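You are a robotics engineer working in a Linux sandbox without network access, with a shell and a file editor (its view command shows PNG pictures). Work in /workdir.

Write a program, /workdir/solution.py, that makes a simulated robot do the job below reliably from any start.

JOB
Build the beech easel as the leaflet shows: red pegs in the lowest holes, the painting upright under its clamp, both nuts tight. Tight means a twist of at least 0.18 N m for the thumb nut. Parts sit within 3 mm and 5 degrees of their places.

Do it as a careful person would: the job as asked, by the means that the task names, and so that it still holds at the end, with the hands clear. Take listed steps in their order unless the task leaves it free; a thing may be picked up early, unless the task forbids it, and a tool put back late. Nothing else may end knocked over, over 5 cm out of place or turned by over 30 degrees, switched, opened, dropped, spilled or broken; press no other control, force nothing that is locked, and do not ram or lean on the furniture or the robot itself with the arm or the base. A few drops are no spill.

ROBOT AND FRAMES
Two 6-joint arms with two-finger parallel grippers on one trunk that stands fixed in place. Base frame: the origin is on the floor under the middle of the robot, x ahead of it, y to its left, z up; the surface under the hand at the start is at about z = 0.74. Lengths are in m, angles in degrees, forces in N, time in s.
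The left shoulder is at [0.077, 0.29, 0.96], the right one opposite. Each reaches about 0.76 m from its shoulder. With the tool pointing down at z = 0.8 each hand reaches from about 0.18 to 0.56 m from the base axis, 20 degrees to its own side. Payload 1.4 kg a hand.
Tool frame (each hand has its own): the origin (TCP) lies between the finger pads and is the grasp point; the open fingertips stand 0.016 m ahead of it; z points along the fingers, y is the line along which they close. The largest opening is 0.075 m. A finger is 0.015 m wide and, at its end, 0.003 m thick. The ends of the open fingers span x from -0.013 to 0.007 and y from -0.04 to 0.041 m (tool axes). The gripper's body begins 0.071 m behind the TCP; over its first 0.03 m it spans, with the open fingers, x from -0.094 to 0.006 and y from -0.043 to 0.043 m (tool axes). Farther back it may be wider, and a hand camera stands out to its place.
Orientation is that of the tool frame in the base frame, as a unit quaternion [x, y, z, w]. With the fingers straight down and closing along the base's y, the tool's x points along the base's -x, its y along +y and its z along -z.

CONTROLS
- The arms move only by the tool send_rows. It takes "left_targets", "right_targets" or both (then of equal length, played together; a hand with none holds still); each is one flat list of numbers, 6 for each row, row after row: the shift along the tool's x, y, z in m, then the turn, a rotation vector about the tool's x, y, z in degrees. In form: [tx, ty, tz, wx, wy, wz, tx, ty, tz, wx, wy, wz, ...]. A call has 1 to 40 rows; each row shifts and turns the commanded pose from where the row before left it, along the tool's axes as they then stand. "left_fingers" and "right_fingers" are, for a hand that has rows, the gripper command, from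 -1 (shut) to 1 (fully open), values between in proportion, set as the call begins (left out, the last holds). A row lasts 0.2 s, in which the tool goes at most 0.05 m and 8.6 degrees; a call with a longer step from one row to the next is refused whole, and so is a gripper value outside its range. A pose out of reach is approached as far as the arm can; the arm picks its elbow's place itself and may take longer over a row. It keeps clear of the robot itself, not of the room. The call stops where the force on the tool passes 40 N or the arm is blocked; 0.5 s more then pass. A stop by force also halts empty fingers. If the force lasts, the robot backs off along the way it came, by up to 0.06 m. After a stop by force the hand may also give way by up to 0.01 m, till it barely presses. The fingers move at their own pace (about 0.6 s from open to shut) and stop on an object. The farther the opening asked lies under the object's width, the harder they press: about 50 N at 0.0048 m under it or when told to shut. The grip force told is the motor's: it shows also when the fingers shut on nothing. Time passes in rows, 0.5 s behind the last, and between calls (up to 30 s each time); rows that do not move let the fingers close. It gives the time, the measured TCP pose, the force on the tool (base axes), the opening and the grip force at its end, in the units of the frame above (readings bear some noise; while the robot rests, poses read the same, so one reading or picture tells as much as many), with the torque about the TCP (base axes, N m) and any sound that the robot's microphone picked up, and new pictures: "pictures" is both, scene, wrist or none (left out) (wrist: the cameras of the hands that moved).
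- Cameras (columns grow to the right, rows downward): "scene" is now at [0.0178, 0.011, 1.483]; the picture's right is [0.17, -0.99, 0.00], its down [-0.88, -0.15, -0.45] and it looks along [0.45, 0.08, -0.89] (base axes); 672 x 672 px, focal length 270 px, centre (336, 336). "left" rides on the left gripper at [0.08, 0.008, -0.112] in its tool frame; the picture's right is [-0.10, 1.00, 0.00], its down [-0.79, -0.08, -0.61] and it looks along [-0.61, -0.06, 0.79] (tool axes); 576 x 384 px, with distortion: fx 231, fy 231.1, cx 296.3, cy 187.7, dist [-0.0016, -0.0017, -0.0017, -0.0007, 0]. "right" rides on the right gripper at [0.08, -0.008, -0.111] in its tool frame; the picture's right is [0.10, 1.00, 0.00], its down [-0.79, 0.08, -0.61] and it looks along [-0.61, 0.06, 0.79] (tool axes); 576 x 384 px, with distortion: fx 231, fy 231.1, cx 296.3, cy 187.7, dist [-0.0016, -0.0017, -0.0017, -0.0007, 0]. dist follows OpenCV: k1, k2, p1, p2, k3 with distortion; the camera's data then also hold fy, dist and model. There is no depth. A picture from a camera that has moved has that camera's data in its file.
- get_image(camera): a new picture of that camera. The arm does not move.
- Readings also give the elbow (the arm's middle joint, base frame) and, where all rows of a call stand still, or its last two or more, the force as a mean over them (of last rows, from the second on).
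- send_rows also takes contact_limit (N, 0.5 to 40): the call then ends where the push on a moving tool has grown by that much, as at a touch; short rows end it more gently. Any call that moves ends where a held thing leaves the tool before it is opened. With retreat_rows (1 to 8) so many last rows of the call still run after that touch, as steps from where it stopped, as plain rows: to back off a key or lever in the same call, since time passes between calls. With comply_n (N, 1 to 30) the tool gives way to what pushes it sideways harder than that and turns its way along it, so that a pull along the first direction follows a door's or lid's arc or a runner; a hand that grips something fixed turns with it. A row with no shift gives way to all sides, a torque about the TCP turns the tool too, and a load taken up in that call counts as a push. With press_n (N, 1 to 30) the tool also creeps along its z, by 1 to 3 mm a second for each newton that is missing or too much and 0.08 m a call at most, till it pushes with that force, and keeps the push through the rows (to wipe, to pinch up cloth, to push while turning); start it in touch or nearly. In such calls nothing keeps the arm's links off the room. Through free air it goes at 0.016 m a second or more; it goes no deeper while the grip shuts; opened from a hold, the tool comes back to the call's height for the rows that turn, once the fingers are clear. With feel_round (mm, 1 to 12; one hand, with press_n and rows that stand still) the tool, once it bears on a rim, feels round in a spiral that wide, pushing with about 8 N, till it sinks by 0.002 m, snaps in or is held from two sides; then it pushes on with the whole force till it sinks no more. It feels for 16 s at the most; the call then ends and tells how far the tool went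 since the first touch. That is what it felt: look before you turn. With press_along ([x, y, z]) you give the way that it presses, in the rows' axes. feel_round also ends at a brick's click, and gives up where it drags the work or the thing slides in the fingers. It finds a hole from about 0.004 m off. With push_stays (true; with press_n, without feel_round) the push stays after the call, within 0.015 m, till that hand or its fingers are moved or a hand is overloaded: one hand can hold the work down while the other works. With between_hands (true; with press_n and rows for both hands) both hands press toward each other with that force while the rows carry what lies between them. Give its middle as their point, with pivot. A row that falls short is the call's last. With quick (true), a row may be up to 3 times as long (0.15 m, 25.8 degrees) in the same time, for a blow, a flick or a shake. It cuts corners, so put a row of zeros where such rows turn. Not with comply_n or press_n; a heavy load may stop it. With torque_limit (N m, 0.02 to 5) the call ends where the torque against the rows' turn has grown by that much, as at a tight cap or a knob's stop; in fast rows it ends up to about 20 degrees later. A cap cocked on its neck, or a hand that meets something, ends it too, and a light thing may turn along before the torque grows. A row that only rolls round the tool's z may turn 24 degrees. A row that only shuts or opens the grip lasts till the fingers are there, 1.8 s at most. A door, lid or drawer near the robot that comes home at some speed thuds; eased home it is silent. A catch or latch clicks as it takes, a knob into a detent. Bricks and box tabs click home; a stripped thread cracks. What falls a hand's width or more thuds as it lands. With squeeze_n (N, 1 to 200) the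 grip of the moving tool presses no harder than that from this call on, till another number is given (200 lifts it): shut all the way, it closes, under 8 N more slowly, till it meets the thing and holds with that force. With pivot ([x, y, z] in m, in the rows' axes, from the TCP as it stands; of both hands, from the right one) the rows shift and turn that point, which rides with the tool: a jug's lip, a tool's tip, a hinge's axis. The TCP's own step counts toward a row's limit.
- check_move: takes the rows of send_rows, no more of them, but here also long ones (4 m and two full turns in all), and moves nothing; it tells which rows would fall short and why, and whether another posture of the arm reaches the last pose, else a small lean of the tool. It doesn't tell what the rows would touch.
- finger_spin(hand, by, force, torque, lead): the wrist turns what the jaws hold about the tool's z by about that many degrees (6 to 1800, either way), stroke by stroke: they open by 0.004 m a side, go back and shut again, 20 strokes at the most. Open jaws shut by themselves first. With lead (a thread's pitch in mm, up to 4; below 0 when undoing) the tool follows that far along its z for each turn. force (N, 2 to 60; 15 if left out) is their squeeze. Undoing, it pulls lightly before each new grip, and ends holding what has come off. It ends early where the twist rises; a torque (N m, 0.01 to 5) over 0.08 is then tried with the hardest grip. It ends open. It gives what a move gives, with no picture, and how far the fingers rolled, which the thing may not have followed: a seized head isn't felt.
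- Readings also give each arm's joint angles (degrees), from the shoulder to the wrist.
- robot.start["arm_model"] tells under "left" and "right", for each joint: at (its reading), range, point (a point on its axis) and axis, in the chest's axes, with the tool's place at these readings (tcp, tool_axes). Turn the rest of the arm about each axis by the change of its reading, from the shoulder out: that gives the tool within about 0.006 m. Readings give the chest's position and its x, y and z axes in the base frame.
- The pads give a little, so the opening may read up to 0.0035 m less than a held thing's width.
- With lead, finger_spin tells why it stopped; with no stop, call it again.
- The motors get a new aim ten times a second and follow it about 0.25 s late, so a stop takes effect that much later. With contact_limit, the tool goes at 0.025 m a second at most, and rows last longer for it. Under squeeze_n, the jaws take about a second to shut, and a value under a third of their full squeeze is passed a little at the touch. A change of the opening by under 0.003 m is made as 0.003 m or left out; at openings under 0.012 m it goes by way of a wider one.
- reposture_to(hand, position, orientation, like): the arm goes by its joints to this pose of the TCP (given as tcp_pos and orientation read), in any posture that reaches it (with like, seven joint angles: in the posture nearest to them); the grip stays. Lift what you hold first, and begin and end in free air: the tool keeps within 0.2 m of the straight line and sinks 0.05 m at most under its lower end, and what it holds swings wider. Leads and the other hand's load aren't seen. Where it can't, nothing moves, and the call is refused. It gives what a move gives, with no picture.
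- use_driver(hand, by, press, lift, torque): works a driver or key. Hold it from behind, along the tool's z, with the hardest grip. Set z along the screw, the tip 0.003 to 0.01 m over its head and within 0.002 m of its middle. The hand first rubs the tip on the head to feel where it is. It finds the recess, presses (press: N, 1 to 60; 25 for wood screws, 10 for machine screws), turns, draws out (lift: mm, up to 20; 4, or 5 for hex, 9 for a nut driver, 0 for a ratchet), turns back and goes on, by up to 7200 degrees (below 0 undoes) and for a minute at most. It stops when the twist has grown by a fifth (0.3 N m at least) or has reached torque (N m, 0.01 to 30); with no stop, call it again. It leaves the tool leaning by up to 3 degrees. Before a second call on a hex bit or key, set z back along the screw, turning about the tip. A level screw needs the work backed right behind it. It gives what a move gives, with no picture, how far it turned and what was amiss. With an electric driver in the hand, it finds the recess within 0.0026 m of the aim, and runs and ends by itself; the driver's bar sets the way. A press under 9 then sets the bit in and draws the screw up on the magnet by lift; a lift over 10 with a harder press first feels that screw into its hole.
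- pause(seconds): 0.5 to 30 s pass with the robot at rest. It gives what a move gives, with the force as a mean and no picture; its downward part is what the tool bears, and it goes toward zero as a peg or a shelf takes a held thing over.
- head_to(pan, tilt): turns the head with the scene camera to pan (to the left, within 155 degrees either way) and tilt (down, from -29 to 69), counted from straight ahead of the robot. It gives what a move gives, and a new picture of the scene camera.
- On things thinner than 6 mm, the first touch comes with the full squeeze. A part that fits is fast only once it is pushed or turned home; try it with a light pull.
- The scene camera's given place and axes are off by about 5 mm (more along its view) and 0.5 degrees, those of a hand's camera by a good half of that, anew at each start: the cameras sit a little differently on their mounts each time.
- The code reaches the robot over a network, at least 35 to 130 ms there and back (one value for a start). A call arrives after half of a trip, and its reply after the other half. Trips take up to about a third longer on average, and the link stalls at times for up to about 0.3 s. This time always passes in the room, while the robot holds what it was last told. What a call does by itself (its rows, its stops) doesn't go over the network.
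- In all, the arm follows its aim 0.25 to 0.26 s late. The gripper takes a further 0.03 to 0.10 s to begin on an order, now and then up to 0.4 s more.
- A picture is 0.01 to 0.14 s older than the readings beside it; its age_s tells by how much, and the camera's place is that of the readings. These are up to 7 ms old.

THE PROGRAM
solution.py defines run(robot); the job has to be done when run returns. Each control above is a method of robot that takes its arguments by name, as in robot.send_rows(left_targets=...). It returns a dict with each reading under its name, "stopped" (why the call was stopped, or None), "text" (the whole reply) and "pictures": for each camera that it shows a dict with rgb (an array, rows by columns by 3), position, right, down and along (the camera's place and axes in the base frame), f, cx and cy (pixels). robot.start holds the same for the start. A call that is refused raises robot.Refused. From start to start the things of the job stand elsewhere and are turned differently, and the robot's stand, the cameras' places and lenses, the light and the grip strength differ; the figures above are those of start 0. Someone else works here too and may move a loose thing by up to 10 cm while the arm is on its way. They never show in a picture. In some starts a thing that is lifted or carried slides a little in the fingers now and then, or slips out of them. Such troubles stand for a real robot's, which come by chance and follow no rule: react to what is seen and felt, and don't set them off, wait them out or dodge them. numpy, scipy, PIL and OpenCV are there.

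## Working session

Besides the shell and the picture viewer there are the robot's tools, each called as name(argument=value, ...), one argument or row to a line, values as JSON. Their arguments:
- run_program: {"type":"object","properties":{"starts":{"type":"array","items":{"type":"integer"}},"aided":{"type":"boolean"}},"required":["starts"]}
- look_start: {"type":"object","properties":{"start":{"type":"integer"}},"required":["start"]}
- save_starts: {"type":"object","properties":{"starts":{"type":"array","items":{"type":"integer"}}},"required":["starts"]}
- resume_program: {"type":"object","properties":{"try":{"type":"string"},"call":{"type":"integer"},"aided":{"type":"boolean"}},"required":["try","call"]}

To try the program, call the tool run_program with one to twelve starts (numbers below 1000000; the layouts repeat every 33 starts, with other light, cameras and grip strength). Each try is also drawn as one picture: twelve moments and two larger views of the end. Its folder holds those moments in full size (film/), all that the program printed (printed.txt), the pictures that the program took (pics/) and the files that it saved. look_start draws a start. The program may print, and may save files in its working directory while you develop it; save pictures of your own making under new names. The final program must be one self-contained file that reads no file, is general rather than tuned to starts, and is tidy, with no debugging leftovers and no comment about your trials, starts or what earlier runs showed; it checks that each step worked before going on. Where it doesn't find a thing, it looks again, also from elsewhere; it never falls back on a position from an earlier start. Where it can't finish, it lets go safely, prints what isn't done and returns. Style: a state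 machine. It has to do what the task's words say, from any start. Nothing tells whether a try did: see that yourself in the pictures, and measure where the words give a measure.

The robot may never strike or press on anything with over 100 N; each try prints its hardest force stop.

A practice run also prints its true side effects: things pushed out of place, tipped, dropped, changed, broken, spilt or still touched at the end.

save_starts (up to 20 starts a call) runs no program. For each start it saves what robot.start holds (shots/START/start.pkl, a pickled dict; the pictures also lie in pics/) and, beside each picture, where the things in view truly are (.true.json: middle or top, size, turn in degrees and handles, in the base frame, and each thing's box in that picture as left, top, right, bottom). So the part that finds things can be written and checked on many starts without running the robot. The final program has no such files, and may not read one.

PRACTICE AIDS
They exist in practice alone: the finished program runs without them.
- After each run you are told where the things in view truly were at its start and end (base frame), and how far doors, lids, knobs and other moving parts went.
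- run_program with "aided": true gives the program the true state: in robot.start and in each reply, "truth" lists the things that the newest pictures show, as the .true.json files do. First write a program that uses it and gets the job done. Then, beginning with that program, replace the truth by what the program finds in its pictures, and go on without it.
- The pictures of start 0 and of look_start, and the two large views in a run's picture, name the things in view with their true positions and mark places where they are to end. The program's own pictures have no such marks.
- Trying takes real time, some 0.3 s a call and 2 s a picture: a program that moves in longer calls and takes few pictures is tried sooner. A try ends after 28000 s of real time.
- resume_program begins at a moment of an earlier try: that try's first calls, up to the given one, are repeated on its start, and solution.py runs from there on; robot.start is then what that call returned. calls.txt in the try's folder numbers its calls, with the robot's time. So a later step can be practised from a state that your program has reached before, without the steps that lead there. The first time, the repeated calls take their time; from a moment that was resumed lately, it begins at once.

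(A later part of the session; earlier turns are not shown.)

run_program(
  starts=[0],
  aided=true,
)

```text
start 0: the program ran to its end; ended at 25 s after 17 calls; force stops 0; side effects: none; picture: runs/004_start0/film.png
truly, at the start (base frame, m): easel sill middle [0.465, -0.088, 0.754], turned 79.0 degrees; easel foot middle [0.364, 0.382, 0.754], turned -140.0 degrees; easel foot middle [0.373, -0.097, 0.754], turned -171.0 degrees; dipper rail middle [0.264, -0.058, 0.754], turned -69.0 degrees; dipper cup middle [0.3, -0.282, 0.757], turned -91.0 degrees; easel upright middle [0.495, 0.245, 0.752], turned -91.0 degrees; ledge peg middle [0.3, 0.157, 0.748], turned -100.0 degrees; easel upright middle [0.496, 0.285, 0.752], turned -90.0 degrees; ledge peg middle [0.343, 0.198, 0.748], turned -107.0 degrees; easel ledge middle [0.613, -0.152, 0.751], turned 174.0 degrees; small canvas painting middle [0.595, 0.383, 0.79], turned -51.0 degrees; canvas clamp middle [0.425, -0.281, 0.751], turned -1.0 degrees; head rail middle [0.471, 0.126, 0.746], turned 130.0 degrees; thumb nut middle [0.552, -0.073, 0.749], turned -55.0 degrees; thumb nut middle [0.545, -0.253, 0.749], turned -137.0 degrees
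truly, at the end (base frame, m): easel sill middle [0.465, -0.088, 0.754], turned 79.0 degrees; easel foot middle [0.364, 0.382, 0.754], turned -140.0 degrees; easel foot middle [0.373, -0.097, 0.754], turned -171.0 degrees; dipper rail middle [0.264, -0.058, 0.754], turned -69.0 degrees; dipper cup middle [0.3, -0.282, 0.757], turned -91.0 degrees; easel upright middle [0.495, 0.245, 0.752], turned -91.0 degrees; ledge peg middle [0.3, 0.157, 0.748], turned -100.0 degrees; easel upright middle [0.496, 0.285, 0.752], turned -90.0 degrees; ledge peg middle [0.343, 0.198, 0.748], turned -107.0 degrees; easel ledge middle [0.613, -0.152, 0.751], turned 174.0 degrees; small canvas painting middle [0.595, 0.383, 0.79], turned -51.0 degrees; canvas clamp middle [0.425, -0.281, 0.751], turned -1.0 degrees; head rail middle [0.471, 0.126, 0.746], turned 130.0 degrees; thumb nut middle [0.552, -0.073, 0.749], turned -55.0 degrees; thumb nut middle [0.545, -0.253, 0.749], turned -137.0 degrees; leaflet middle [0.819, 0.03, 0.873], turned -90.0 degrees
0.0]
right_wrist_torque: [0.02, -0.04, -0.01]
right_opening: 0.075
right_grasp_force: 0.0
right_joint angles: [30.2, 13.9, 0.0, 92.8, 72.7, 89.3, 29.6]
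right_elbow: [0.132, -0.258, 1.2159]
left joints allow a turn about the tool's z of: [80.0, -80.0]
chest position: [-0.0, 0.0001, 0.96]
chest axes: [[1.0, 0.0, 0.0], [0.0, 1.0, 0.0], [0.0, 0.0, 1.0]]
head pan, tilt: [9.8, 63.0]
right go [ 0.25 -0.45  1.05] err [ 10.8  55.4 -16.6] [-0.7694 -1.0994  4.4573] None [-25.2, -1.4, 0.0, 93.6, 86.5, 90.2, 0.4] [-2.4, 1.6, -1.1]
right go [ 0.45 -0.15  1.03] err [-13.7  -0.9  -2.5] [1.6254 3.6326 1.1697] None [25.6, 2.8, 0.0, 97.5, 40.4, 104.7, 19.8] [-1.2, -1.6, -0.6]
right go [ 0.58 -0.05  1.05] err [ 5.2 -1.7 12.7] [ 0.6976 -4.1819  0.4131] None [29.8, 50.7, 0.0, 22.1, 61.6, 111.3, 20.6] [-3.8, -2.3, -2.4]
right go [0.62 0.08 1.04] err [ -38.2 -132.7   25.8] [0.3539 6.0741 0.3135] None [30.1, 52.3, 0.0, 17.9, 64.9, 111.8, 20.9] [-2.3, -1.4, -0.3]
right go [ 0.62 -0.02  1.04] err [-23.1 -13.8  -6.3] [-0.9764  5.2015  0.1379] None [31.5, 57.0, 0.0, 17.5, 60.4, 114.0, 20.9] [-1.9, -1.1, -0.5]
right go [ 0.62 -0.12  1.04] err [  5.3  -1.6 -13.7] [-1.0886  0.4862 -2.3749] None [22.1, 38.6, 0.0, 56.5, 33.1, 110.4, 14.0] [6.4, 2.7, 2.2]
right go [ 0.62 -0.2   1.04] err [ 4.4 -4.9  2.2] [ 0.3788 -0.6932 -1.2241] None [12.1, 29.7, 0.0, 68.2, 27.2, 100.8, 7.9] [4.8, 0.3, 2.4]
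right go [0.62 0.08 0.97] err [ -9.5 -27.7  36. ] [ 2.1824 -3.4634  4.4958] None [38.0, 62.3, 0.0, 20.3, 43.2, 117.1, 20.5] [-2.9, -2.6, -2.3]
right go [ 0.62 -0.02  0.97] err [ -7.5  -6.5 -29.6] [-3.0458  3.6631 -1.844 ] None [32.2, 51.8, 0.0, 50.3, 32.6, 117.7, 20.7] [6.0, 4.8, 1.0]
right go [ 0.62 -0.12  0.97] err [ 2.1 -4.8  0.8] [ 0.2368 -0.1807 -1.9442] None [21.6, 35.9, 0.0, 74.1, 17.1, 109.1, 14.2] [5.4, 2.5, 0.5]
right go [ 0.62 -0.2   0.97] err [ 2.1 -4.1 -3.4] [ 0.3216  0.4862 -0.866 ] None [12.1, 30.6, 0.0, 83.4, 12.0, 100.4, 7.9] [5.7, 1.1, 0.3]
right go [0.62 0.08 0.92] err [-12.5   7.9  35.3] [ 2.4395 -3.6194  4.5017] None [41.0, 69.9, 0.0, 17.0, 39.7, 119.4, 22.8] [-1.8, -0.9, 1.1]
right go [ 0.62 -0.02  0.92] err [ -5.7 -13.7 -28.4] [-3.4307  3.1498 -3.3361] None [31.8, 52.5, 0.0, 60.4, 21.8, 118.9, 21.0] [5.5, 3.9, 0.2]
right go [ 0.62 -0.12  0.92] err [4.1 0.6 0.6] [ 0.7284 -0.1807 -0.6546] None [21.7, 38.9, 0.0, 80.9, 7.1, 107.8, 13.8] [5.3, 1.8, 0.4]
right go [ 0.62 -0.2   0.92] err [ 1.1  1.5 -3.3] [0.6101 0.3318 0.3176] None [12.4, 33.4, 0.0, 90.9, 1.5, 99.5, 7.5] [4.7, 2.1, 0.5]
```

```bash
cd /workdir; ls runs/004_start0 runs/004_start0/*/; cat runs/004_start0/calls.txt | cut -c1-300 | head -20; head -c 3000 runs/004_start0/printed.txt | tail -c 1500
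```

```text
runs/004_start0:
calls.txt
film
film.png
pics
printed.txt
solution.py

runs/004_start0/film/:
00_0s.png
01_0s.png
02_6s.png
03_6s.png
04_11s.png
05_11s.png
06_17s.png
07_17s.png
08_22s.png
09_22s.png
10_25s.png
11_25s.png

runs/004_start0/pics/:
000_left.json
000_left.png
000_right.json
000_right.png
000_scene.json
000_scene.png
003_scene.json
003_scene.png
004_right.json
004_right.png
005_right.json
005_right.png
006_right.json
006_right.png
007_right.json
007_right.png
009_right.json
009_right.png
010_right.json
010_right.png
011_right.json
011_right.png
012_right.json
012_right.png
014_right.json
014_right.png
015_right.json
015_right.png
016_right.json
016_right.png
017_right.json
017_right.png
019_right.json
019_right.png
020_right.json
020_right.png
1 2.2 s send_rows
2 4.4 s send_rows
3 5.6 s head_to
4 7.8 s send_rows
5 9.4 s send_rows
6 10.2 s send_rows
7 11.2 s send_rows
8 12.4 s send_rows
9 13.4 s send_rows
10 15.4 s send_rows
11 16.8 s send_rows
12 18.0 s send_rows
13 18.9 s send_rows
14 21.2 s send_rows
15 22.5 s send_rows
16 23.7 s send_rows
17 24.9 s send_rows
ze': [0.14, 0.016, 0.1], 'yaw': -51.0, 'tilt': 0, 'foot_top_z': [0.74, 0.84]}, {'name': 'canvas clamp', 'centre': [0.425, -0.281, 0.751], 'size': [0.148, 0.056, 0.022], 'yaw': -1.0, 'tilt': 0, 'foot_top_z': [0.74, 0.762]}, {'name': 'head rail', 'centre': [0.471, 0.126, 0.746], 'size': [0.16, 0.024, 0.012], 'yaw': 130.0, 'tilt': 0, 'foot_top_z': [0.74, 0.752]}, {'name': 'thumb nut', 'centre': [0.552, -0.073, 0.749], 'size': [0.028, 0.028, 0.019], 'yaw': -55.0, 'tilt': 0, 'foot_top_z': [0.74, 0.759]}, {'name': 'thumb nut', 'centre': [0.545, -0.253, 0.749], 'size': [0.028, 0.028, 0.019], 'yaw': -137.0, 'tilt': 0, 'foot_top_z': [0.74, 0.759]}]
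left go [0.25 0.45 1.05] err [ 11.2 -53.4 -17.1] [ 0.9388 -1.2903 -3.6499] None [-25.6, -1.5, 0.0, 93.8, 86.1, 90.2, 0.7] [-2.3, -1.2, -2.2]
time_s: 2.2
left_tcp_pos: [0.2612, 0.3966, 1.0329]
left_orientation: [-0.228, 0.974, 0.005, 0.013]
left_wrist_force: [-2.3, -1.2, -2.2]
left_wrist_torque: [0.03, -0.03, 0.03]
left_opening: 0.075
left_grasp_force: 0.0
left_joint angles: [-25.6, -1.5, 0.0, 93.8, 86.1, 90.2, 0.7]
left_elbow: [0.0718, 0.306, 1.2241]
left hand out of reach, approached as far as the arm can: row 8 (row 8: joint 4 at its end (1 is at the shoulder); short by 0.019 m and 2.0 degrees)
right_tcp_pos: [0.3067, -0.1288, 0.963]
right_orientation: [-0.005, 1.0, 0.008, 0.002]
right_wrist_force: [-0.1, 0.3, 0.0]
right_wrist_torque: [0.02, -0.04, -0.01]
right_opening: 0.075
right_grasp_force: 0.0
right_joint angles: [30.2, 13.9, 0.0, 92
```

View /workdir/runs/004_start0/film.png

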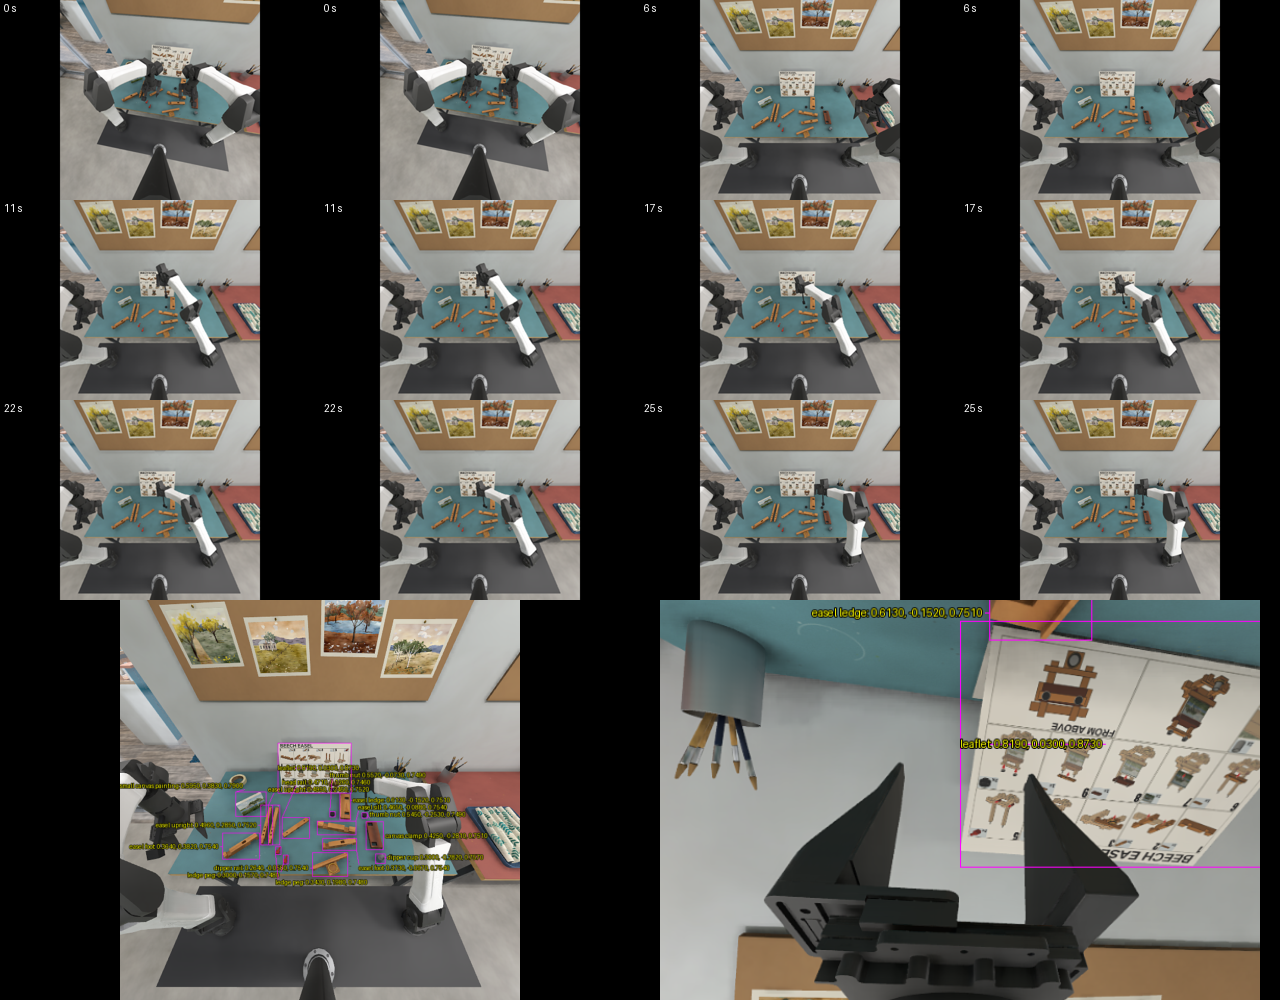

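```bash
cd /workdir; python3 - <<'EOF'
import cv2,numpy as np
ims=[cv2.imread(f'runs/004_start0/pics/{i:03d}_right.png')[::-1,::-1] for i in (7,11,12,15,16,17)]
cv2.imwrite('/tmp/a.png',np.vstack([np.hstack(ims[:3]),np.hstack(ims[3:])]))
EOF
```

```text
(no output)
```

View /tmp/a.png

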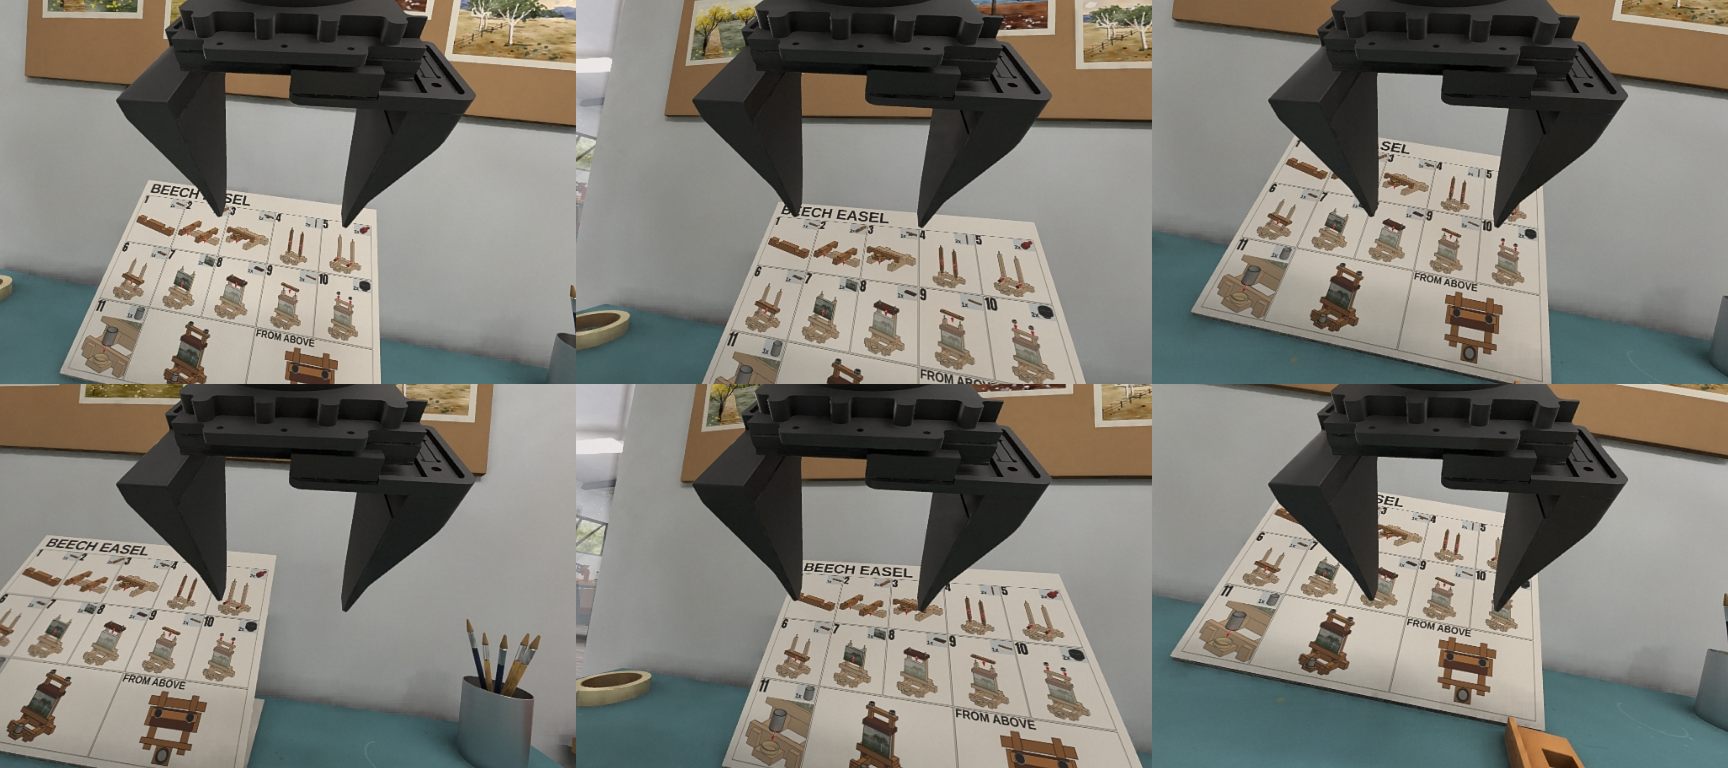

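```bash
cd /workdir; cat > dev/kin0.py <<'EOF'
import pickle,numpy as np
from scipy.spatial.transform import Rotation as Rot
np.set_printoptions(precision=4,suppress=True,linewidth=160)
# bring every start's arm model to zero joint angles
for h in ('left','right'):
    P=[];A=[];T=[];TA=[]
    for s in range(33):
        m=pickle.load(open(f'/workdir/shots/{s}/start.pkl','rb'))['arm_model'][h]
        idx=[0,1,3,4,5,6]
        pts=np.array(m['point'])[idx];ax=np.array(m['axis'])[idx];q=np.array(m['at'])[idx]
        tcp=np.array(m['tcp']);ta=np.array(m['tool_axes']).T
        for i in range(6):
            R=Rot.from_rotvec(-np.radians(q[i])*ax[i]/np.linalg.norm(ax[i])).as_matrix()
            for j in range(i+1,6):
                pts[j]=pts[i]+R@(pts[j]-pts[i]);ax[j]=R@ax[j]
            tcp=pts[i]+R@(tcp-pts[i]);ta=R@ta
        P.append(pts);A.append(ax);T.append(tcp);TA.append(ta)
    print(h);print(np.mean(P,0),np.std(P,0).max());print(np.mean(A,0),np.std(A,0).max());print(np.mean(T,0),np.std(T,0));print(np.mean(TA,0),np.std(TA,0).max())
for s in range(33):
    d=pickle.load(open(f'/workdir/shots/{s}/start.pkl','rb'))
    p=d['pictures']
    print(s,d['chest position'],d['left_tcp_pos'],d['right_tcp_pos'],d['head pan, tilt'],p['scene']['f'],p['left']['f'],p['left']['cx'],p['left']['cy'],p['right']['f'],p['right']['cx'],p['left']['dist'])
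EOF
python3 dev/kin0.py
```

```text
left
[[ 0.06    0.3    -0.0409]
 [ 0.08    0.3    -0.    ]
 [ 0.08    0.3     0.264 ]
 [ 0.02    0.3     0.509 ]
 [-0.0195  0.3     0.583 ]
 [ 0.02    0.2647  0.583 ]] 6.362309232300801e-05
[[ 0.  0. -1.]
 [-0.  1.  0.]
 [-0.  1. -0.]
 [-0.  1.  0.]
 [-1. -0. -0.]
 [-0.  1.  0.]] 9.954441971610662e-05
[0.064  0.1337 0.583 ] [0.0001 0.0001 0.0001]
[[ 1. -0.  0.]
 [-0. -0. -1.]
 [ 0.  1. -0.]] 0.00012793595941899336
right
[[ 0.06   -0.3    -0.0409]
 [ 0.08   -0.3    -0.    ]
 [ 0.08   -0.3     0.264 ]
 [ 0.02   -0.3     0.509 ]
 [-0.0195 -0.3     0.583 ]
 [ 0.02   -0.2647  0.583 ]] 7.847740700173468e-05
[[ 0.  0.  1.]
 [-0.  1.  0.]
 [-0.  1.  0.]
 [-0.  1.  0.]
 [ 1.  0. -0.]
 [-0.  1.  0.]] 9.224757204056856e-05
[ 0.064  -0.1337  0.583 ] [0.0001 0.0001 0.0001]
[[ 1. -0. -0.]
 [ 0.  0.  1.]
 [-0. -1.  0.]] 0.00010421009108033107
0 [-0.0, 0.0001, 0.96] [0.3075, 0.1286, 0.9623] [0.3065, -0.129, 0.963] [9.8, 63.0] 270.2 231.0 296.3 187.7 231.0 296.3 [-0.0016 -0.0017 -0.0017 -0.0007  0.    ]
1 [-0.0001, -0.0001, 0.9599] [0.3032, 0.2526, 1.0169] [0.2687, -0.0343, 0.9635] [4.0, 66.6] 251.6 231.0 296.3 187.7 231.0 296.3 [-0.0016 -0.0017 -0.0017 -0.0007  0.    ]
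2 [0.0001, -0.0001, 0.9601] [0.2689, 0.4465, 0.9595] [0.3414, -0.2004, 0.9617] [-4.2, 56.5] 335.2 231.0 296.3 187.7 231.0 296.3 [-0.0016 -0.0017 -0.0017 -0.0007  0.    ]
3 [-0.0002, -0.0002, 0.96] [0.3508, 0.2738, 0.9611] [0.2595, -0.0791, 1.0104] [4.7, 61.9] 295.4 231.0 296.3 187.7 231.0 296.3 [-0.0016 -0.0017 -0.0017 -0.0007  0.    ]
4 [0.0001, 0.0, 0.9601] [0.2762, 0.435, 0.9608] [0.3461, -0.1884, 0.9633] [-2.1, 62.6] 343.9 231.0 296.3 187.7 231.0 296.3 [-0.0016 -0.0017 -0.0017 -0.0007  0.    ]
5 [0.0002, -0.0002, 0.9601] [0.2794, 0.184, 1.0276] [0.3106, -0.1173, 0.9631] [-0.6, 62.1] 288.4 231.0 296.3 187.7 231.0 296.3 [-0.0016 -0.0017 -0.0017 -0.0007  0.    ]
6 [0.0002, 0.0, 0.9599] [0.2738, 0.4425, 0.9603] [0.2958, -0.1516, 1.0176] [2.4, 51.7] 308.1 231.0 296.3 187.7 231.0 296.3 [-0.0016 -0.0017 -0.0017 -0.0007  0.    ]
7 [0.0001, 0.0001, 0.9602] [0.2502, 0.4732, 1.017] [0.2724, -0.4508, 0.9601] [-3.9, 62.0] 345.9 231.0 296.3 187.7 231.0 296.3 [-0.0016 -0.0017 -0.0017 -0.0007  0.    ]
8 [0.0, 0.0, 0.96] [0.3019, 0.139, 0.9961] [0.3225, -0.0897, 0.9625] [2.4, 62.7] 254.2 231.0 296.3 187.7 231.0 296.3 [-0.0016 -0.0017 -0.0017 -0.0007  0.    ]
9 [0.0001, -0.0, 0.96] [0.2985, 0.3978, 0.9612] [0.3192, -0.234, 1.0141] [-13.7, 56.7] 299.2 231.0 296.3 187.7 231.0 296.3 [-0.0016 -0.0017 -0.0017 -0.0007  0.    ]
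10 [-0.0001, -0.0, 0.96] [0.2841, 0.423, 0.9889] [0.34, -0.2023, 0.9608] [-2.8, 51.8] 275.5 231.0 296.3 187.7 231.0 296.3 [-0.0016 -0.0017 -0.0017 -0.0007  0.    ]
11 [-0.0, -0.0001, 0.9599] [0.2661, 0.0515, 0.9893] [0.3286, -0.2188, 0.9622] [-17.0, 62.1] 305.4 231.0 296.3 187.7 231.0 296.3 [-0.0016 -0.0017 -0.0017 -0.0007  0.    ]
12 [0.0, 0.0001, 0.9601] [0.305, 0.1412, 1.0199] [0.3168, -0.1034, 0.963] [-9.2, 62.3] 259.3 231.0 296.3 187.7 231.0 296.3 [-0.0016 -0.0017 -0.0017 -0.0007  0.    ]
13 [-0.0, 0.0, 0.9601] [0.2779, 0.4339, 0.9592] [0.2999, -0.1423, 1.0035] [4.5, 65.5] 258.3 231.0 296.3 187.7 231.0 296.3 [-0.0016 -0.0017 -0.0017 -0.0007  0.    ]
14 [-0.0, 0.0001, 0.9599] [0.2676, 0.4581, 0.959] [0.3072, -0.1318, 0.9619] [0.2, 51.4] 299.8 231.0 296.3 187.7 231.0 296.3 [-0.0016 -0.0017 -0.0017 -0.0007  0.    ]
15 [-0.0001, 0.0002, 0.9602] [0.321, 0.1033, 0.9626] [0.3211, -0.2319, 0.9935] [-13.2, 62.5] 279.2 231.0 296.3 187.7 231.0 296.3 [-0.0016 -0.0017 -0.0017 -0.0007  0.    ]
16 [-0.0001, -0.0001, 0.96] [0.315, 0.1026, 0.9637] [0.2906, -0.1609, 1.0058] [2.5, 64.8] 295.6 231.0 296.3 187.7 231.0 296.3 [-0.0016 -0.0017 -0.0017 -0.0007  0.    ]
17 [-0.0001, 0.0001, 0.9599] [0.2872, 0.1738, 1.0115] [0.2742, -0.445, 0.9594] [4.9, 52.6] 306.7 231.0 296.3 187.7 231.0 296.3 [-0.0016 -0.0017 -0.0017 -0.0007  0.    ]
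18 [-0.0001, 0.0, 0.9598] [0.3235, 0.0934, 0.9626] [0.3351, -0.2128, 0.9922] [-5.4, 63.5] 285.0 231.0 296.3 187.7 231.0 296.3 [-0.0016 -0.0017 -0.0017 -0.0007  0.    ]
19 [-0.0001, -0.0, 0.9599] [0.2821, 0.4381, 1.0142] [0.3409, -0.1996, 0.9619] [-2.2, 55.9] 274.8 231.0 296.3 187.7 231.0 296.3 [-0.0016 -0.0017 -0.0017 -0.0007  0.    ]
20 [0.0002, -0.0001, 0.96] [0.3025, 0.1471, 0.9624] [0.2967, -0.1517, 1.0121] [-8.1, 56.9] 302.8 231.0 296.3 187.7 231.0 296.3 [-0.0016 -0.0017 -0.0017 -0.0007  0.    ]
21 [0.0001, 0.0001, 0.9599] [0.268, 0.4509, 0.9598] [0.2882, -0.1655, 0.9989] [-5.3, 68.8] 261.5 231.0 296.3 187.7 231.0 296.3 [-0.0016 -0.0017 -0.0017 -0.0007  0.    ]
22 [-0.0, 0.0, 0.9599] [0.3498, 0.1897, 0.9626] [0.3042, -0.1324, 0.9842] [-1.5, 61.9] 270.8 231.0 296.3 187.7 231.0 296.3 [-0.0016 -0.0017 -0.0017 -0.0007  0.    ]
23 [-0.0001, 0.0, 0.96] [0.3195, 0.2369, 0.9616] [0.2923, -0.409, 0.9574] [15.2, 64.0] 261.1 231.0 296.3 187.7 231.0 296.3 [-0.0016 -0.0017 -0.0017 -0.0007  0.    ]
24 [-0.0001, 0.0001, 0.9601] [0.2989, 0.1593, 1.0267] [0.296, -0.1515, 1.0192] [-0.9, 60.5] 335.2 231.0 296.3 187.7 231.0 296.3 [-0.0016 -0.0017 -0.0017 -0.0007  0.    ]
25 [0.0, -0.0001, 0.96] [0.2922, 0.4065, 0.9884] [0.2987, -0.2591, 0.9612] [-9.8, 63.1] 291.4 231.0 296.3 187.7 231.0 296.3 [-0.0016 -0.0017 -0.0017 -0.0007  0.    ]
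26 [0.0001, 0.0, 0.96] [0.3526, 0.2569, 0.9621] [0.3213, -0.092, 0.9622] [7.5, 57.7] 289.5 231.0 296.3 187.7 231.0 296.3 [-0.0016 -0.0017 -0.0017 -0.0007  0.    ]
27 [-0.0001, -0.0001, 0.9599] [0.2883, 0.1716, 1.0097] [0.2795, -0.4314, 0.9862] [2.4, 55.7] 272.6 231.0 296.3 187.7 231.0 296.3 [-0.0016 -0.0017 -0.0017 -0.0007  0.    ]
28 [0.0, 0.0002, 0.9599] [0.3215, 0.0837, 0.964] [0.316, -0.2386, 0.9625] [-5.0, 59.0] 281.6 231.0 296.3 187.7 231.0 296.3 [-0.0016 -0.0017 -0.0017 -0.0007  0.    ]
29 [-0.0001, -0.0001, 0.96] [0.2803, 0.4286, 0.9854] [0.3499, -0.1828, 0.9627] [-8.6, 56.0] 281.1 231.0 296.3 187.7 231.0 296.3 [-0.0016 -0.0017 -0.0017 -0.0007  0.    ]
30 [-0.0, -0.0003, 0.9601] [0.2758, 0.4459, 1.0033] [0.2481, -0.4781, 1.0019] [-12.3, 63.1] 330.7 231.0 296.3 187.7 231.0 296.3 [-0.0016 -0.0017 -0.0017 -0.0007  0.    ]
31 [-0.0001, -0.0003, 0.9601] [0.2716, 0.446, 0.9597] [0.3761, -0.1976, 0.9629] [-12.5, 52.7] 262.2 231.0 296.3 187.7 231.0 296.3 [-0.0016 -0.0017 -0.0017 -0.0007  0.    ]
32 [-0.0002, -0.0002, 0.96] [0.3164, 0.1148, 0.9611] [0.3021, -0.1392, 1.0076] [-8.5, 60.2] 271.9 231.0 296.3 187.7 231.0 296.3 [-0.0016 -0.0017 -0.0017 -0.0007  0.    ]
```

```bash
cd /workdir; cat > dev/kin.py <<'EOF'
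import numpy as np, cv2, time
from scipy.spatial.transform import Rotation as Rot

SIDE = {'left': 1.0, 'right': -1.0}
LIMITS = np.array([[-148, 173], [-88, 118], [2, 175], [-88, 88], [2, 178], [-118, 118]], float)
UPPER, FORE, FORE_BEND = 0.264, np.hypot(0.06, 0.245), np.arctan2(0.06, 0.245)
CHEST_Z = 0.96
DOWN = np.diag([-1.0, 1.0, -1.0])

def rx(a): return Rot.from_rotvec([np.radians(a), 0, 0]).as_matrix()
def ry(a): return Rot.from_rotvec([0, np.radians(a), 0]).as_matrix()
def rz(a): return Rot.from_rotvec([0, 0, np.radians(a)]).as_matrix()
def pose(R=None, p=(0, 0, 0)):
    T = np.eye(4)
    if R is not None: T[:3, :3] = R
    T[:3, 3] = p
    return T
def inv(T): return pose(T[:3, :3].T, -T[:3, :3].T @ T[:3, 3])

def fk(hand, q):
    s = SIDE[hand]
    T = pose(rz(-s * q[0]), [0.06, 0.3 * s, CHEST_Z])
    out = []
    for step in (pose(ry(q[1]), [0.02, 0, 0]), pose(ry(q[2]), [0, 0, 0.264]), pose(ry(q[3]), [-0.06, 0, 0.245]),
                 pose(rx(-s * q[4]), [0, 0, 0.074]), pose(ry(q[5])), pose(rx(90 * s), [0.044, -0.1663 * s, 0])):
        T = T @ step
        out.append(T)
    return out

def ik(hand, T):
    s = SIDE[hand]
    w = T[:3, 3] - 0.044 * T[:3, 0] - 0.1663 * T[:3, 2] - [0.06, 0.3 * s, CHEST_Z]
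    az = np.degrees(np.arctan2(w[1], w[0]))
    M = rz(-az) @ T[:3, :3] @ rx(-90 * s)
    q5 = np.degrees(np.arccos(np.clip(M[1, 1], -1, 1)))
    pitch = np.arctan2(-s * M[0, 1], -s * M[2, 1]) % (2 * np.pi)
    q6 = np.degrees(np.arctan2(-s * M[1, 0], s * M[1, 2]))
    r, z = np.hypot(w[0], w[1]) - 0.02 - 0.074 * np.sin(pitch), w[2] - 0.074 * np.cos(pitch)
    c = (r * r + z * z - UPPER ** 2 - FORE ** 2) / (2 * UPPER * FORE)
    if abs(c) > 1: return None
    bend = np.arccos(c)
    q2 = np.arctan2(r, z) - np.arctan2(FORE * np.sin(bend), UPPER + FORE * np.cos(bend))
    q3 = bend + FORE_BEND
    return np.array([-s * az, *np.degrees([q2, q3, pitch - q2 - q3]), q5, q6])

def margin(hand, T):
    q = ik(hand, T)
    if q is None: return -99.0
    return float(min((q - LIMITS[:, 0]).min(), (LIMITS[:, 1] - q).min(), q[2] - 25))
EOF
cat > /tmp/t.py <<'EOF'
import sys;sys.path.insert(0,'/workdir/dev')
from kin import *
import pickle,json
np.set_printoptions(precision=4,suppress=True,linewidth=160)
for s in (0,1,7):
  d=pickle.load(open(f'/workdir/shots/{s}/start.pkl','rb'))
  for h in SIDE:
    q=np.array(d[h+'_joint angles'])[[0,1,3,4,5,6]]
    T=fk(h,q)[-1]
    print(T[:3,3]-d[h+'_tcp_pos'],Rot.from_matrix(T[:3,:3]).as_quat(),d[h+'_orientation'],ik(h,T)-q)
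j=json.load(open('/workdir/runs/004_start0/pics/007_right.json'))
for (u,v) in [(149,181),(377,210)]:
    u,v=575-u,383-v
    r=np.array(j['along'])+np.array(j['right'])*(u-j['cx'])/j['f']+np.array(j['down'])*(v-j['cy'])/j['f']
    p=np.array(j['position']); print(p, r,p+r*(1.005-p[2])/r[2])
j=json.load(open('/workdir/runs/004_start0/pics/003_scene.json'));print(j)
# reach with tool down
for yaw in (0,45,90):
  print('yaw',yaw)
  for z in (0.755,0.8,0.9,0.97,1.0,1.02,1.04,1.06):
    ok=[r for r in np.arange(0,0.8,0.01) if margin('left',pose(rz(yaw)@DOWN,[0.06+r,0.3,z]))>0]
    print(z,ok[:1],ok[-1:])
for tilt in (-30,-15,10,20,30,45,60,90):
  print('tilt',tilt,[(z,)+tuple(round(float(x),2) for x in (lambda ok:ok[:1]+ok[-1:])([r for r in np.arange(0,0.8,0.01) if margin('left',pose(ry(-tilt)@DOWN,[0.06+r,0.3,z]))>0])) for z in (0.755,0.85,0.95,1.0,1.05)])
EOF
python3 /tmp/t.py
```

```text
[-0.0002  0.0001 -0.0003] [ 0.007   0.9999 -0.0088  0.003 ] [0.007, 1.0, -0.01, 0.003] [ 0.  0.  0. -0.  0.  0.]
[ 0.0005  0.0002 -0.0001] [-0.0053  1.      0.0079  0.0015] [-0.005, 1.0, 0.008, 0.001] [ 0.  0.  0. -0.  0.  0.]
[-0.0001  0.0002 -0.0005] [ 0.0044  1.     -0.0064  0.0017] [0.004, 1.0, -0.006, 0.002] [ 0.  0. -0.  0.  0.  0.]
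[0.0001 0.0003 0.0002] [-0.0097  0.9999  0.0117 -0.0007] [-0.009, 1.0, 0.011, -0.001] [ 0. -0.  0. -0.  0.  0.]
[-0.0003 -0.      0.    ] [-0.0069  0.9999  0.0038 -0.0081] [-0.007, 1.0, 0.004, -0.008] [-0.  0.  0. -0.  0. -0.]
[0.0002 0.0001 0.0001] [ 0.007   0.9999  0.0013 -0.0093] [0.007, 1.0, 0.001, -0.01] [ 0. -0. -0.  0.  0.  0.]
[ 0.4604 -0.0429  1.0458] [ 0.9629  0.625  -0.0348] [1.5898 0.6902 1.005 ]
[ 0.4604 -0.0429  1.0458] [ 1.0223 -0.3675 -0.071 ] [ 1.0483 -0.2542  1.005 ]
{'position': [0.0332, 0.0, 1.4994], 'right': [0.0003, -1.0, 0.0], 'down': [-0.7663, -0.0002, -0.6424], 'along': [0.6424, 0.0002, -0.7663], 'f': 270.2, 'cx': 336.0, 'cy': 336.0, 'age_s': 0.037}
yaw 0
0.755 [np.float64(0.06)] [np.float64(0.48)]
0.8 [np.float64(0.01)] [np.float64(0.48)]
0.9 [np.float64(0.0)] [np.float64(0.45)]
0.97 [np.float64(0.05)] [np.float64(0.39)]
1.0 [np.float64(0.1)] [np.float64(0.35000000000000003)]
1.02 [np.float64(0.14)] [np.float64(0.31)]
1.04 [] []
1.06 [] []
yaw 45
0.755 [np.float64(0.07)] [np.float64(0.5)]
0.8 [np.float64(0.01)] [np.float64(0.49)]
0.9 [np.float64(0.0)] [np.float64(0.46)]
0.97 [np.float64(0.06)] [np.float64(0.4)]
1.0 [np.float64(0.11)] [np.float64(0.36)]
1.02 [np.float64(0.15)] [np.float64(0.32)]
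1.04 [] []
1.06 [] []
yaw 90
0.755 [np.float64(0.09)] [np.float64(0.53)]
0.8 [np.float64(0.02)] [np.float64(0.52)]
0.9 [np.float64(0.0)] [np.float64(0.49)]
0.97 [np.float64(0.09)] [np.float64(0.43)]
1.0 [np.float64(0.13)] [np.float64(0.39)]
1.02 [np.float64(0.18)] [np.float64(0.35000000000000003)]
1.04 [] []
1.06 [] []
tilt -30 [(0.755, 0.0, 0.35), (0.85, 0.0, 0.31), (0.95, 0.04, 0.16), (1.0,), (1.05,)]
tilt -15 [(0.755, 0.0, 0.42), (0.85, 0.0, 0.39), (0.95, 0.03, 0.3), (1.0,), (1.05,)]
tilt 10 [(0.755, 0.1, 0.53), (0.85, 0.0, 0.51), (0.95, 0.03, 0.47), (1.0, 0.08, 0.43), (1.05, 0.15, 0.36)]
tilt 20 [(0.755, 0.14, 0.57), (0.85, 0.02, 0.55), (0.95, 0.04, 0.51), (1.0, 0.06, 0.49), (1.05, 0.11, 0.44)]
tilt 30 [(0.755, 0.19, 0.61), (0.85, 0.07, 0.6), (0.95, 0.05, 0.56), (1.0, 0.05, 0.53), (1.05, 0.08, 0.5)]
tilt 45 [(0.755, 0.25, 0.67), (0.85, 0.14, 0.66), (0.95, 0.09, 0.63), (1.0, 0.09, 0.61), (1.05, 0.09, 0.58)]
tilt 60 [(0.755, 0.32, 0.71), (0.85, 0.28, 0.71), (0.95, 0.16, 0.69), (1.0, 0.13, 0.68), (1.05, 0.13, 0.65)]
tilt 90 [(0.755, 0.58, 0.74), (0.85, 0.53, 0.76), (0.95, 0.34, 0.77), (1.0, 0.24, 0.76), (1.05, 0.22, 0.75)]
```

```bash
cd /workdir; cat > dev/base1.py <<'EOF'
np.set_printoptions(precision=4,suppress=True,linewidth=160)
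class Bot:
    def __init__(s,robot):
        s.r=robot; s.last=robot.start
        s.cmd={h:s.meas(h) for h in SIDE}
    def meas(s,h):
        return pose(Rot.from_quat(s.last[h+'_orientation']).as_matrix(),s.last[h+'_tcp_pos'])
    def rows(s,A,B,step=0.04,ang=8):
        w=Rot.from_matrix(A[:3,:3].T@B[:3,:3]).as_rotvec(); d=B[:3,3]-A[:3,3]
        n=int(max(1,np.ceil(np.linalg.norm(d)/step),np.ceil(np.degrees(np.linalg.norm(w))/ang)))
        out=[];R=A[:3,:3]
        for i in range(n):
            out+=list(R.T@d/n)+list(np.degrees(w)/n)
            R=R@Rot.from_rotvec(w/n).as_matrix()
        return [float(v) for v in out]
    def go(s,h,T,step=0.04,quiet=False,hold=0,**kw):
        if margin(h,T)<0:
            print('unreachable',h,T[:3,3],margin(h,T)); return None
        rows=s.rows(s.cmd[h],T,step)+[0.]*6*hold
        s.last=s.r.send_rows(**{h+'_targets':rows},**kw)
        s.cmd[h]=T
        M=s.meas(h)
        if not quiet: print(h,'go',T[:3,3],'err',((M-T)[:3,3]*1000).round(1),np.degrees(Rot.from_matrix(M[:3,:3]@T[:3,:3].T).as_rotvec()).round(1),s.last['stopped'],'dq',(np.array(s.last[h+'_joint angles'])[[0,1,3,4,5,6]]-ik(h,T)).round(1),s.last[h+'_wrist_force'], [l for l in s.last['text'].split('\n') if 'reach' in l])
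        return s.last
EOF
cat dev/kin.py dev/base1.py > solution.py; cat >> solution.py <<'EOF'
def run(robot):
    b=Bot(robot)
    ex=np.array([0.139,-0.99,0]);ey=np.array([0.99,0.139,0])
    up=ey*0.5+np.array([0,0,0.866]);n=-ey*0.866+np.array([0,0,0.5])
    bot=np.array([0.595,-0.058,0.74])
    b.go('left',pose(rz(30)@DOWN,[0.28,0.45,1.0]))
    def visit(h,us,vs):
        for v in vs:
            for u in us:
                p=bot+ex*u+up*v+n*0.045
                b.go(h,pose(rz(8)@ry(-50)@DOWN,p),pictures='wrist')
            us=us[::-1]
    b.go('right',pose(ry(-45)@DOWN,[0.5,-0.15,1.02]))
    visit('right',[0.16,0.08,0,-0.07],[0.29,0.2,0.11])
    b.go('right',pose(ry(-45)@DOWN,[0.5,-0.15,1.02]))
    b.go('right',pose(rz(-30)@DOWN,[0.28,-0.45,1.0]))
    b.go('left',pose(ry(-45)@DOWN,[0.5,0.15,1.02]))
    visit('left',[-0.16,-0.08],[0.29,0.2,0.11])
EOF
```

```text
(no output)
```

run_program(
  starts=[1],
)

```text
start 1: the program ran to its end; ended at 23 s after 15 calls; force stops 0; side effects: none; picture: runs/005_start1/film.png
truly, at the start (base frame, m): easel sill middle [0.465, 0.065, 0.754], turned 43.0 degrees; easel foot middle [0.406, 0.19, 0.754], turned -100.0 degrees; easel foot middle [0.389, -0.092, 0.754], turned -63.0 degrees; dipper rail middle [0.191, 0.054, 0.754], turned -76.0 degrees; dipper cup middle [0.293, -0.179, 0.757], turned 167.0 degrees; easel upright middle [0.411, 0.25, 0.752], turned -90.0 degrees; ledge peg middle [0.278, 0.145, 0.748], turned -90.0 degrees; easel upright middle [0.396, 0.285, 0.752], turned -90.0 degrees; ledge peg middle [0.212, 0.226, 0.748], turned -68.0 degrees; easel ledge middle [0.452, -0.194, 0.751], turned -176.0 degrees; small canvas painting middle [0.476, 0.45, 0.79], turned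 -14.0 degrees; canvas clamp middle [0.436, -0.335, 0.751], turned 136.0 degrees; head rail middle [0.455, 0.391, 0.746], turned 4.0 degrees; thumb nut middle [0.259, -0.381, 0.749], turned 100.0 degrees; thumb nut middle [0.303, 0.087, 0.749], turned 176.0 degrees; leaflet middle [0.691, -0.045, 0.873], turned -82.0 degrees
truly, at the end (base frame, m): easel sill middle [0.465, 0.065, 0.754], turned 43.0 degrees; easel foot middle [0.406, 0.19, 0.754], turned -100.0 degrees; easel foot middle [0.389, -0.092, 0.754], turned -63.0 degrees; dipper rail middle [0.191, 0.054, 0.754], turned -76.0 degrees; dipper cup middle [0.293, -0.179, 0.757], turned 167.0 degrees; easel upright middle [0.411, 0.25, 0.752], turned -90.0 degrees; ledge peg middle [0.278, 0.145, 0.748], turned -90.0 degrees; easel upright middle [0.396, 0.285, 0.752], turned -90.0 degrees; ledge peg middle [0.212, 0.226, 0.748], turned -68.0 degrees; easel ledge middle [0.452, -0.194, 0.751], turned -176.0 degrees; small canvas painting middle [0.476, 0.45, 0.79], turned -14.0 degrees; canvas clamp middle [0.436, -0.335, 0.751], turned 136.0 degrees; thumb nut middle [0.259, -0.381, 0.749], turned 100.0 degrees; thumb nut middle [0.303, 0.087, 0.749], turned 176.0 degrees; leaflet middle [0.691, -0.045, 0.873], turned -82.0 degrees
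left go [0.28 0.45 1.  ] err [-7.4 -5.9 -0.7] [-0.6  1.3  1. ] None dq [ 0.1 -0.9  1.4  0.8  0.2  1.1] [-3.0, -0.9, -0.8] []
right go [ 0.5  -0.15  1.02] err [ -5.9   3.3 -13.6] [ 0.4  3.7 -0.3] None dq [ 0.2  1.8 -1.1  2.8 -1.   1.7] [3.6, 1.9, 0.7] []
unreachable right [ 0.7222 -0.2017  1.0136] -99.0
unreachable right [ 0.7111 -0.1225  1.0136] -99.0
unreachable right [ 0.7    -0.0433  1.0136] -99.0
unreachable right [0.6902 0.026  1.0136] -99.0
unreachable right [0.6457 0.0198 0.9357] -99.0
right go [ 0.6554 -0.0495  0.9357] err [ 1.7 -5.5  1.1] [ 0.5 -0.6 -2. ] None dq [-0.4 -0.9  1.7 -1.2  1.   1.3] [-6.3, -3.0, -2.2] []
right go [ 0.6665 -0.1287  0.9357] err [ -4.8  -9.9 -27.3] [-1.3  3.6 -2.5] None dq [-0.3  2.3 -0.1  1.9  1.8  1.4] [7.1, 1.6, 0.0] []
right go [ 0.6777 -0.2079  0.9357] err [ -1.7  -8.8 -23.4] [-0.6  2.9 -2.6] None dq [-0.4  2.4 -0.7  1.2  1.8  1.4] [6.5, -0.4, 0.4] []
right go [ 0.6331 -0.2142  0.8578] err [-13.3  -8.5 -32.1] [-0.8  5.6 -1.7] None dq [-0.4  2.8 -0.4  3.2  0.8  0.9] [5.1, 0.9, -2.6] []
right go [ 0.622  -0.135   0.8578] err [ -9.2   4.8 -14.3] [-0.4  1.7  2.7] None dq [ 0.2  0.4  1.8 -0.7 -2.  -1.5] [-2.9, -0.2, -0.7] []
right go [ 0.6109 -0.0558  0.8578] err [ 1.5  9.8 16. ] [ 1.3 -2.4  2.8] None dq [ 0.3 -1.7  1.1 -2.4 -1.9 -1.6] [-5.2, -1.3, 0.6] []
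right go [0.6011 0.0135 0.8578] err [ 1.2  7.4 14.6] [ 1.5 -1.9  2.4] None dq [ 0.1 -1.8  1.7 -2.7 -1.8 -1.5] [-6.1, -1.9, -0.2] []
right go [ 0.5  -0.15  1.02] err [9.9 5.1 5.5] [-0.  -2.3 -0.3] None dq [ 0.5  0.9 -1.1 -1.9  1.2 -0.1] [1.6, 1.9, 1.2] []
right go [ 0.28 -0.45  1.  ] err [ 2.3  0.5 -2.7] [-1.1 -1.1 -1.4] None dq [ 0.3 -1.   1.5 -2.   0.4  1.7] [-2.5, 1.6, -2.1] []
left go [0.5  0.15 1.02] err [-14.7   1.4  -7. ] [-0.7  2.8 -0.8] None dq [-0.2 -1.3  1.9  1.9 -1.9  0.4] [-2.6, 1.4, -1.9] []
unreachable left [0.6777 0.1151 1.0136] -99.0
unreachable left [0.6888 0.0359 1.0136] -99.0
unreachable left [0.6443 0.0297 0.9357] -99.0
left go [0.6332 0.1089 0.9357] err [-8.8  1.2 -1.8] [ 0.4  1.9 -1.5] None dq [-0.  -1.2  1.4  1.3 -1.4 -0.9] [-5.4, 2.8, -1.5] []
left go [0.5886 0.1026 0.8578] err [-10.6   4.8 -22.4] [ 1.8  4.5 -1.2] None dq [-0.2  1.9 -0.4  3.1 -1.2 -0.8] [3.9, -1.4, -0.9] []
left go [0.5997 0.0234 0.8578] err [ 0.1 -9.  14.6] [-1.6 -1.5 -2. ] None dq [ 0.4 -2.   1.4 -2.  -1.5 -0.9] [-4.2, 3.5, -0.3] []
```

```bash
cd /workdir; ls runs/005_start1/pics/*.png; python3 - <<'EOF'
import cv2,numpy as np,glob
fs=sorted(glob.glob('runs/005_start1/pics/*.png'))[3:]
ims=[cv2.imread(f)[::-1,::-1] for f in fs]
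while len(ims)%3: ims.append(ims[0]*0)
cv2.imwrite('/tmp/a.png',np.vstack([np.hstack(ims[i:i+3]) for i in range(0,len(ims),3)]))
EOF
```

```text
runs/005_start1/pics/000_left.png
runs/005_start1/pics/000_right.png
runs/005_start1/pics/000_scene.png
runs/005_start1/pics/003_right.png
runs/005_start1/pics/005_right.png
runs/005_start1/pics/006_right.png
runs/005_start1/pics/007_right.png
runs/005_start1/pics/008_right.png
runs/005_start1/pics/009_right.png
runs/005_start1/pics/011_right.png
runs/005_start1/pics/016_left.png
runs/005_start1/pics/017_left.png
runs/005_start1/pics/019_left.png
```

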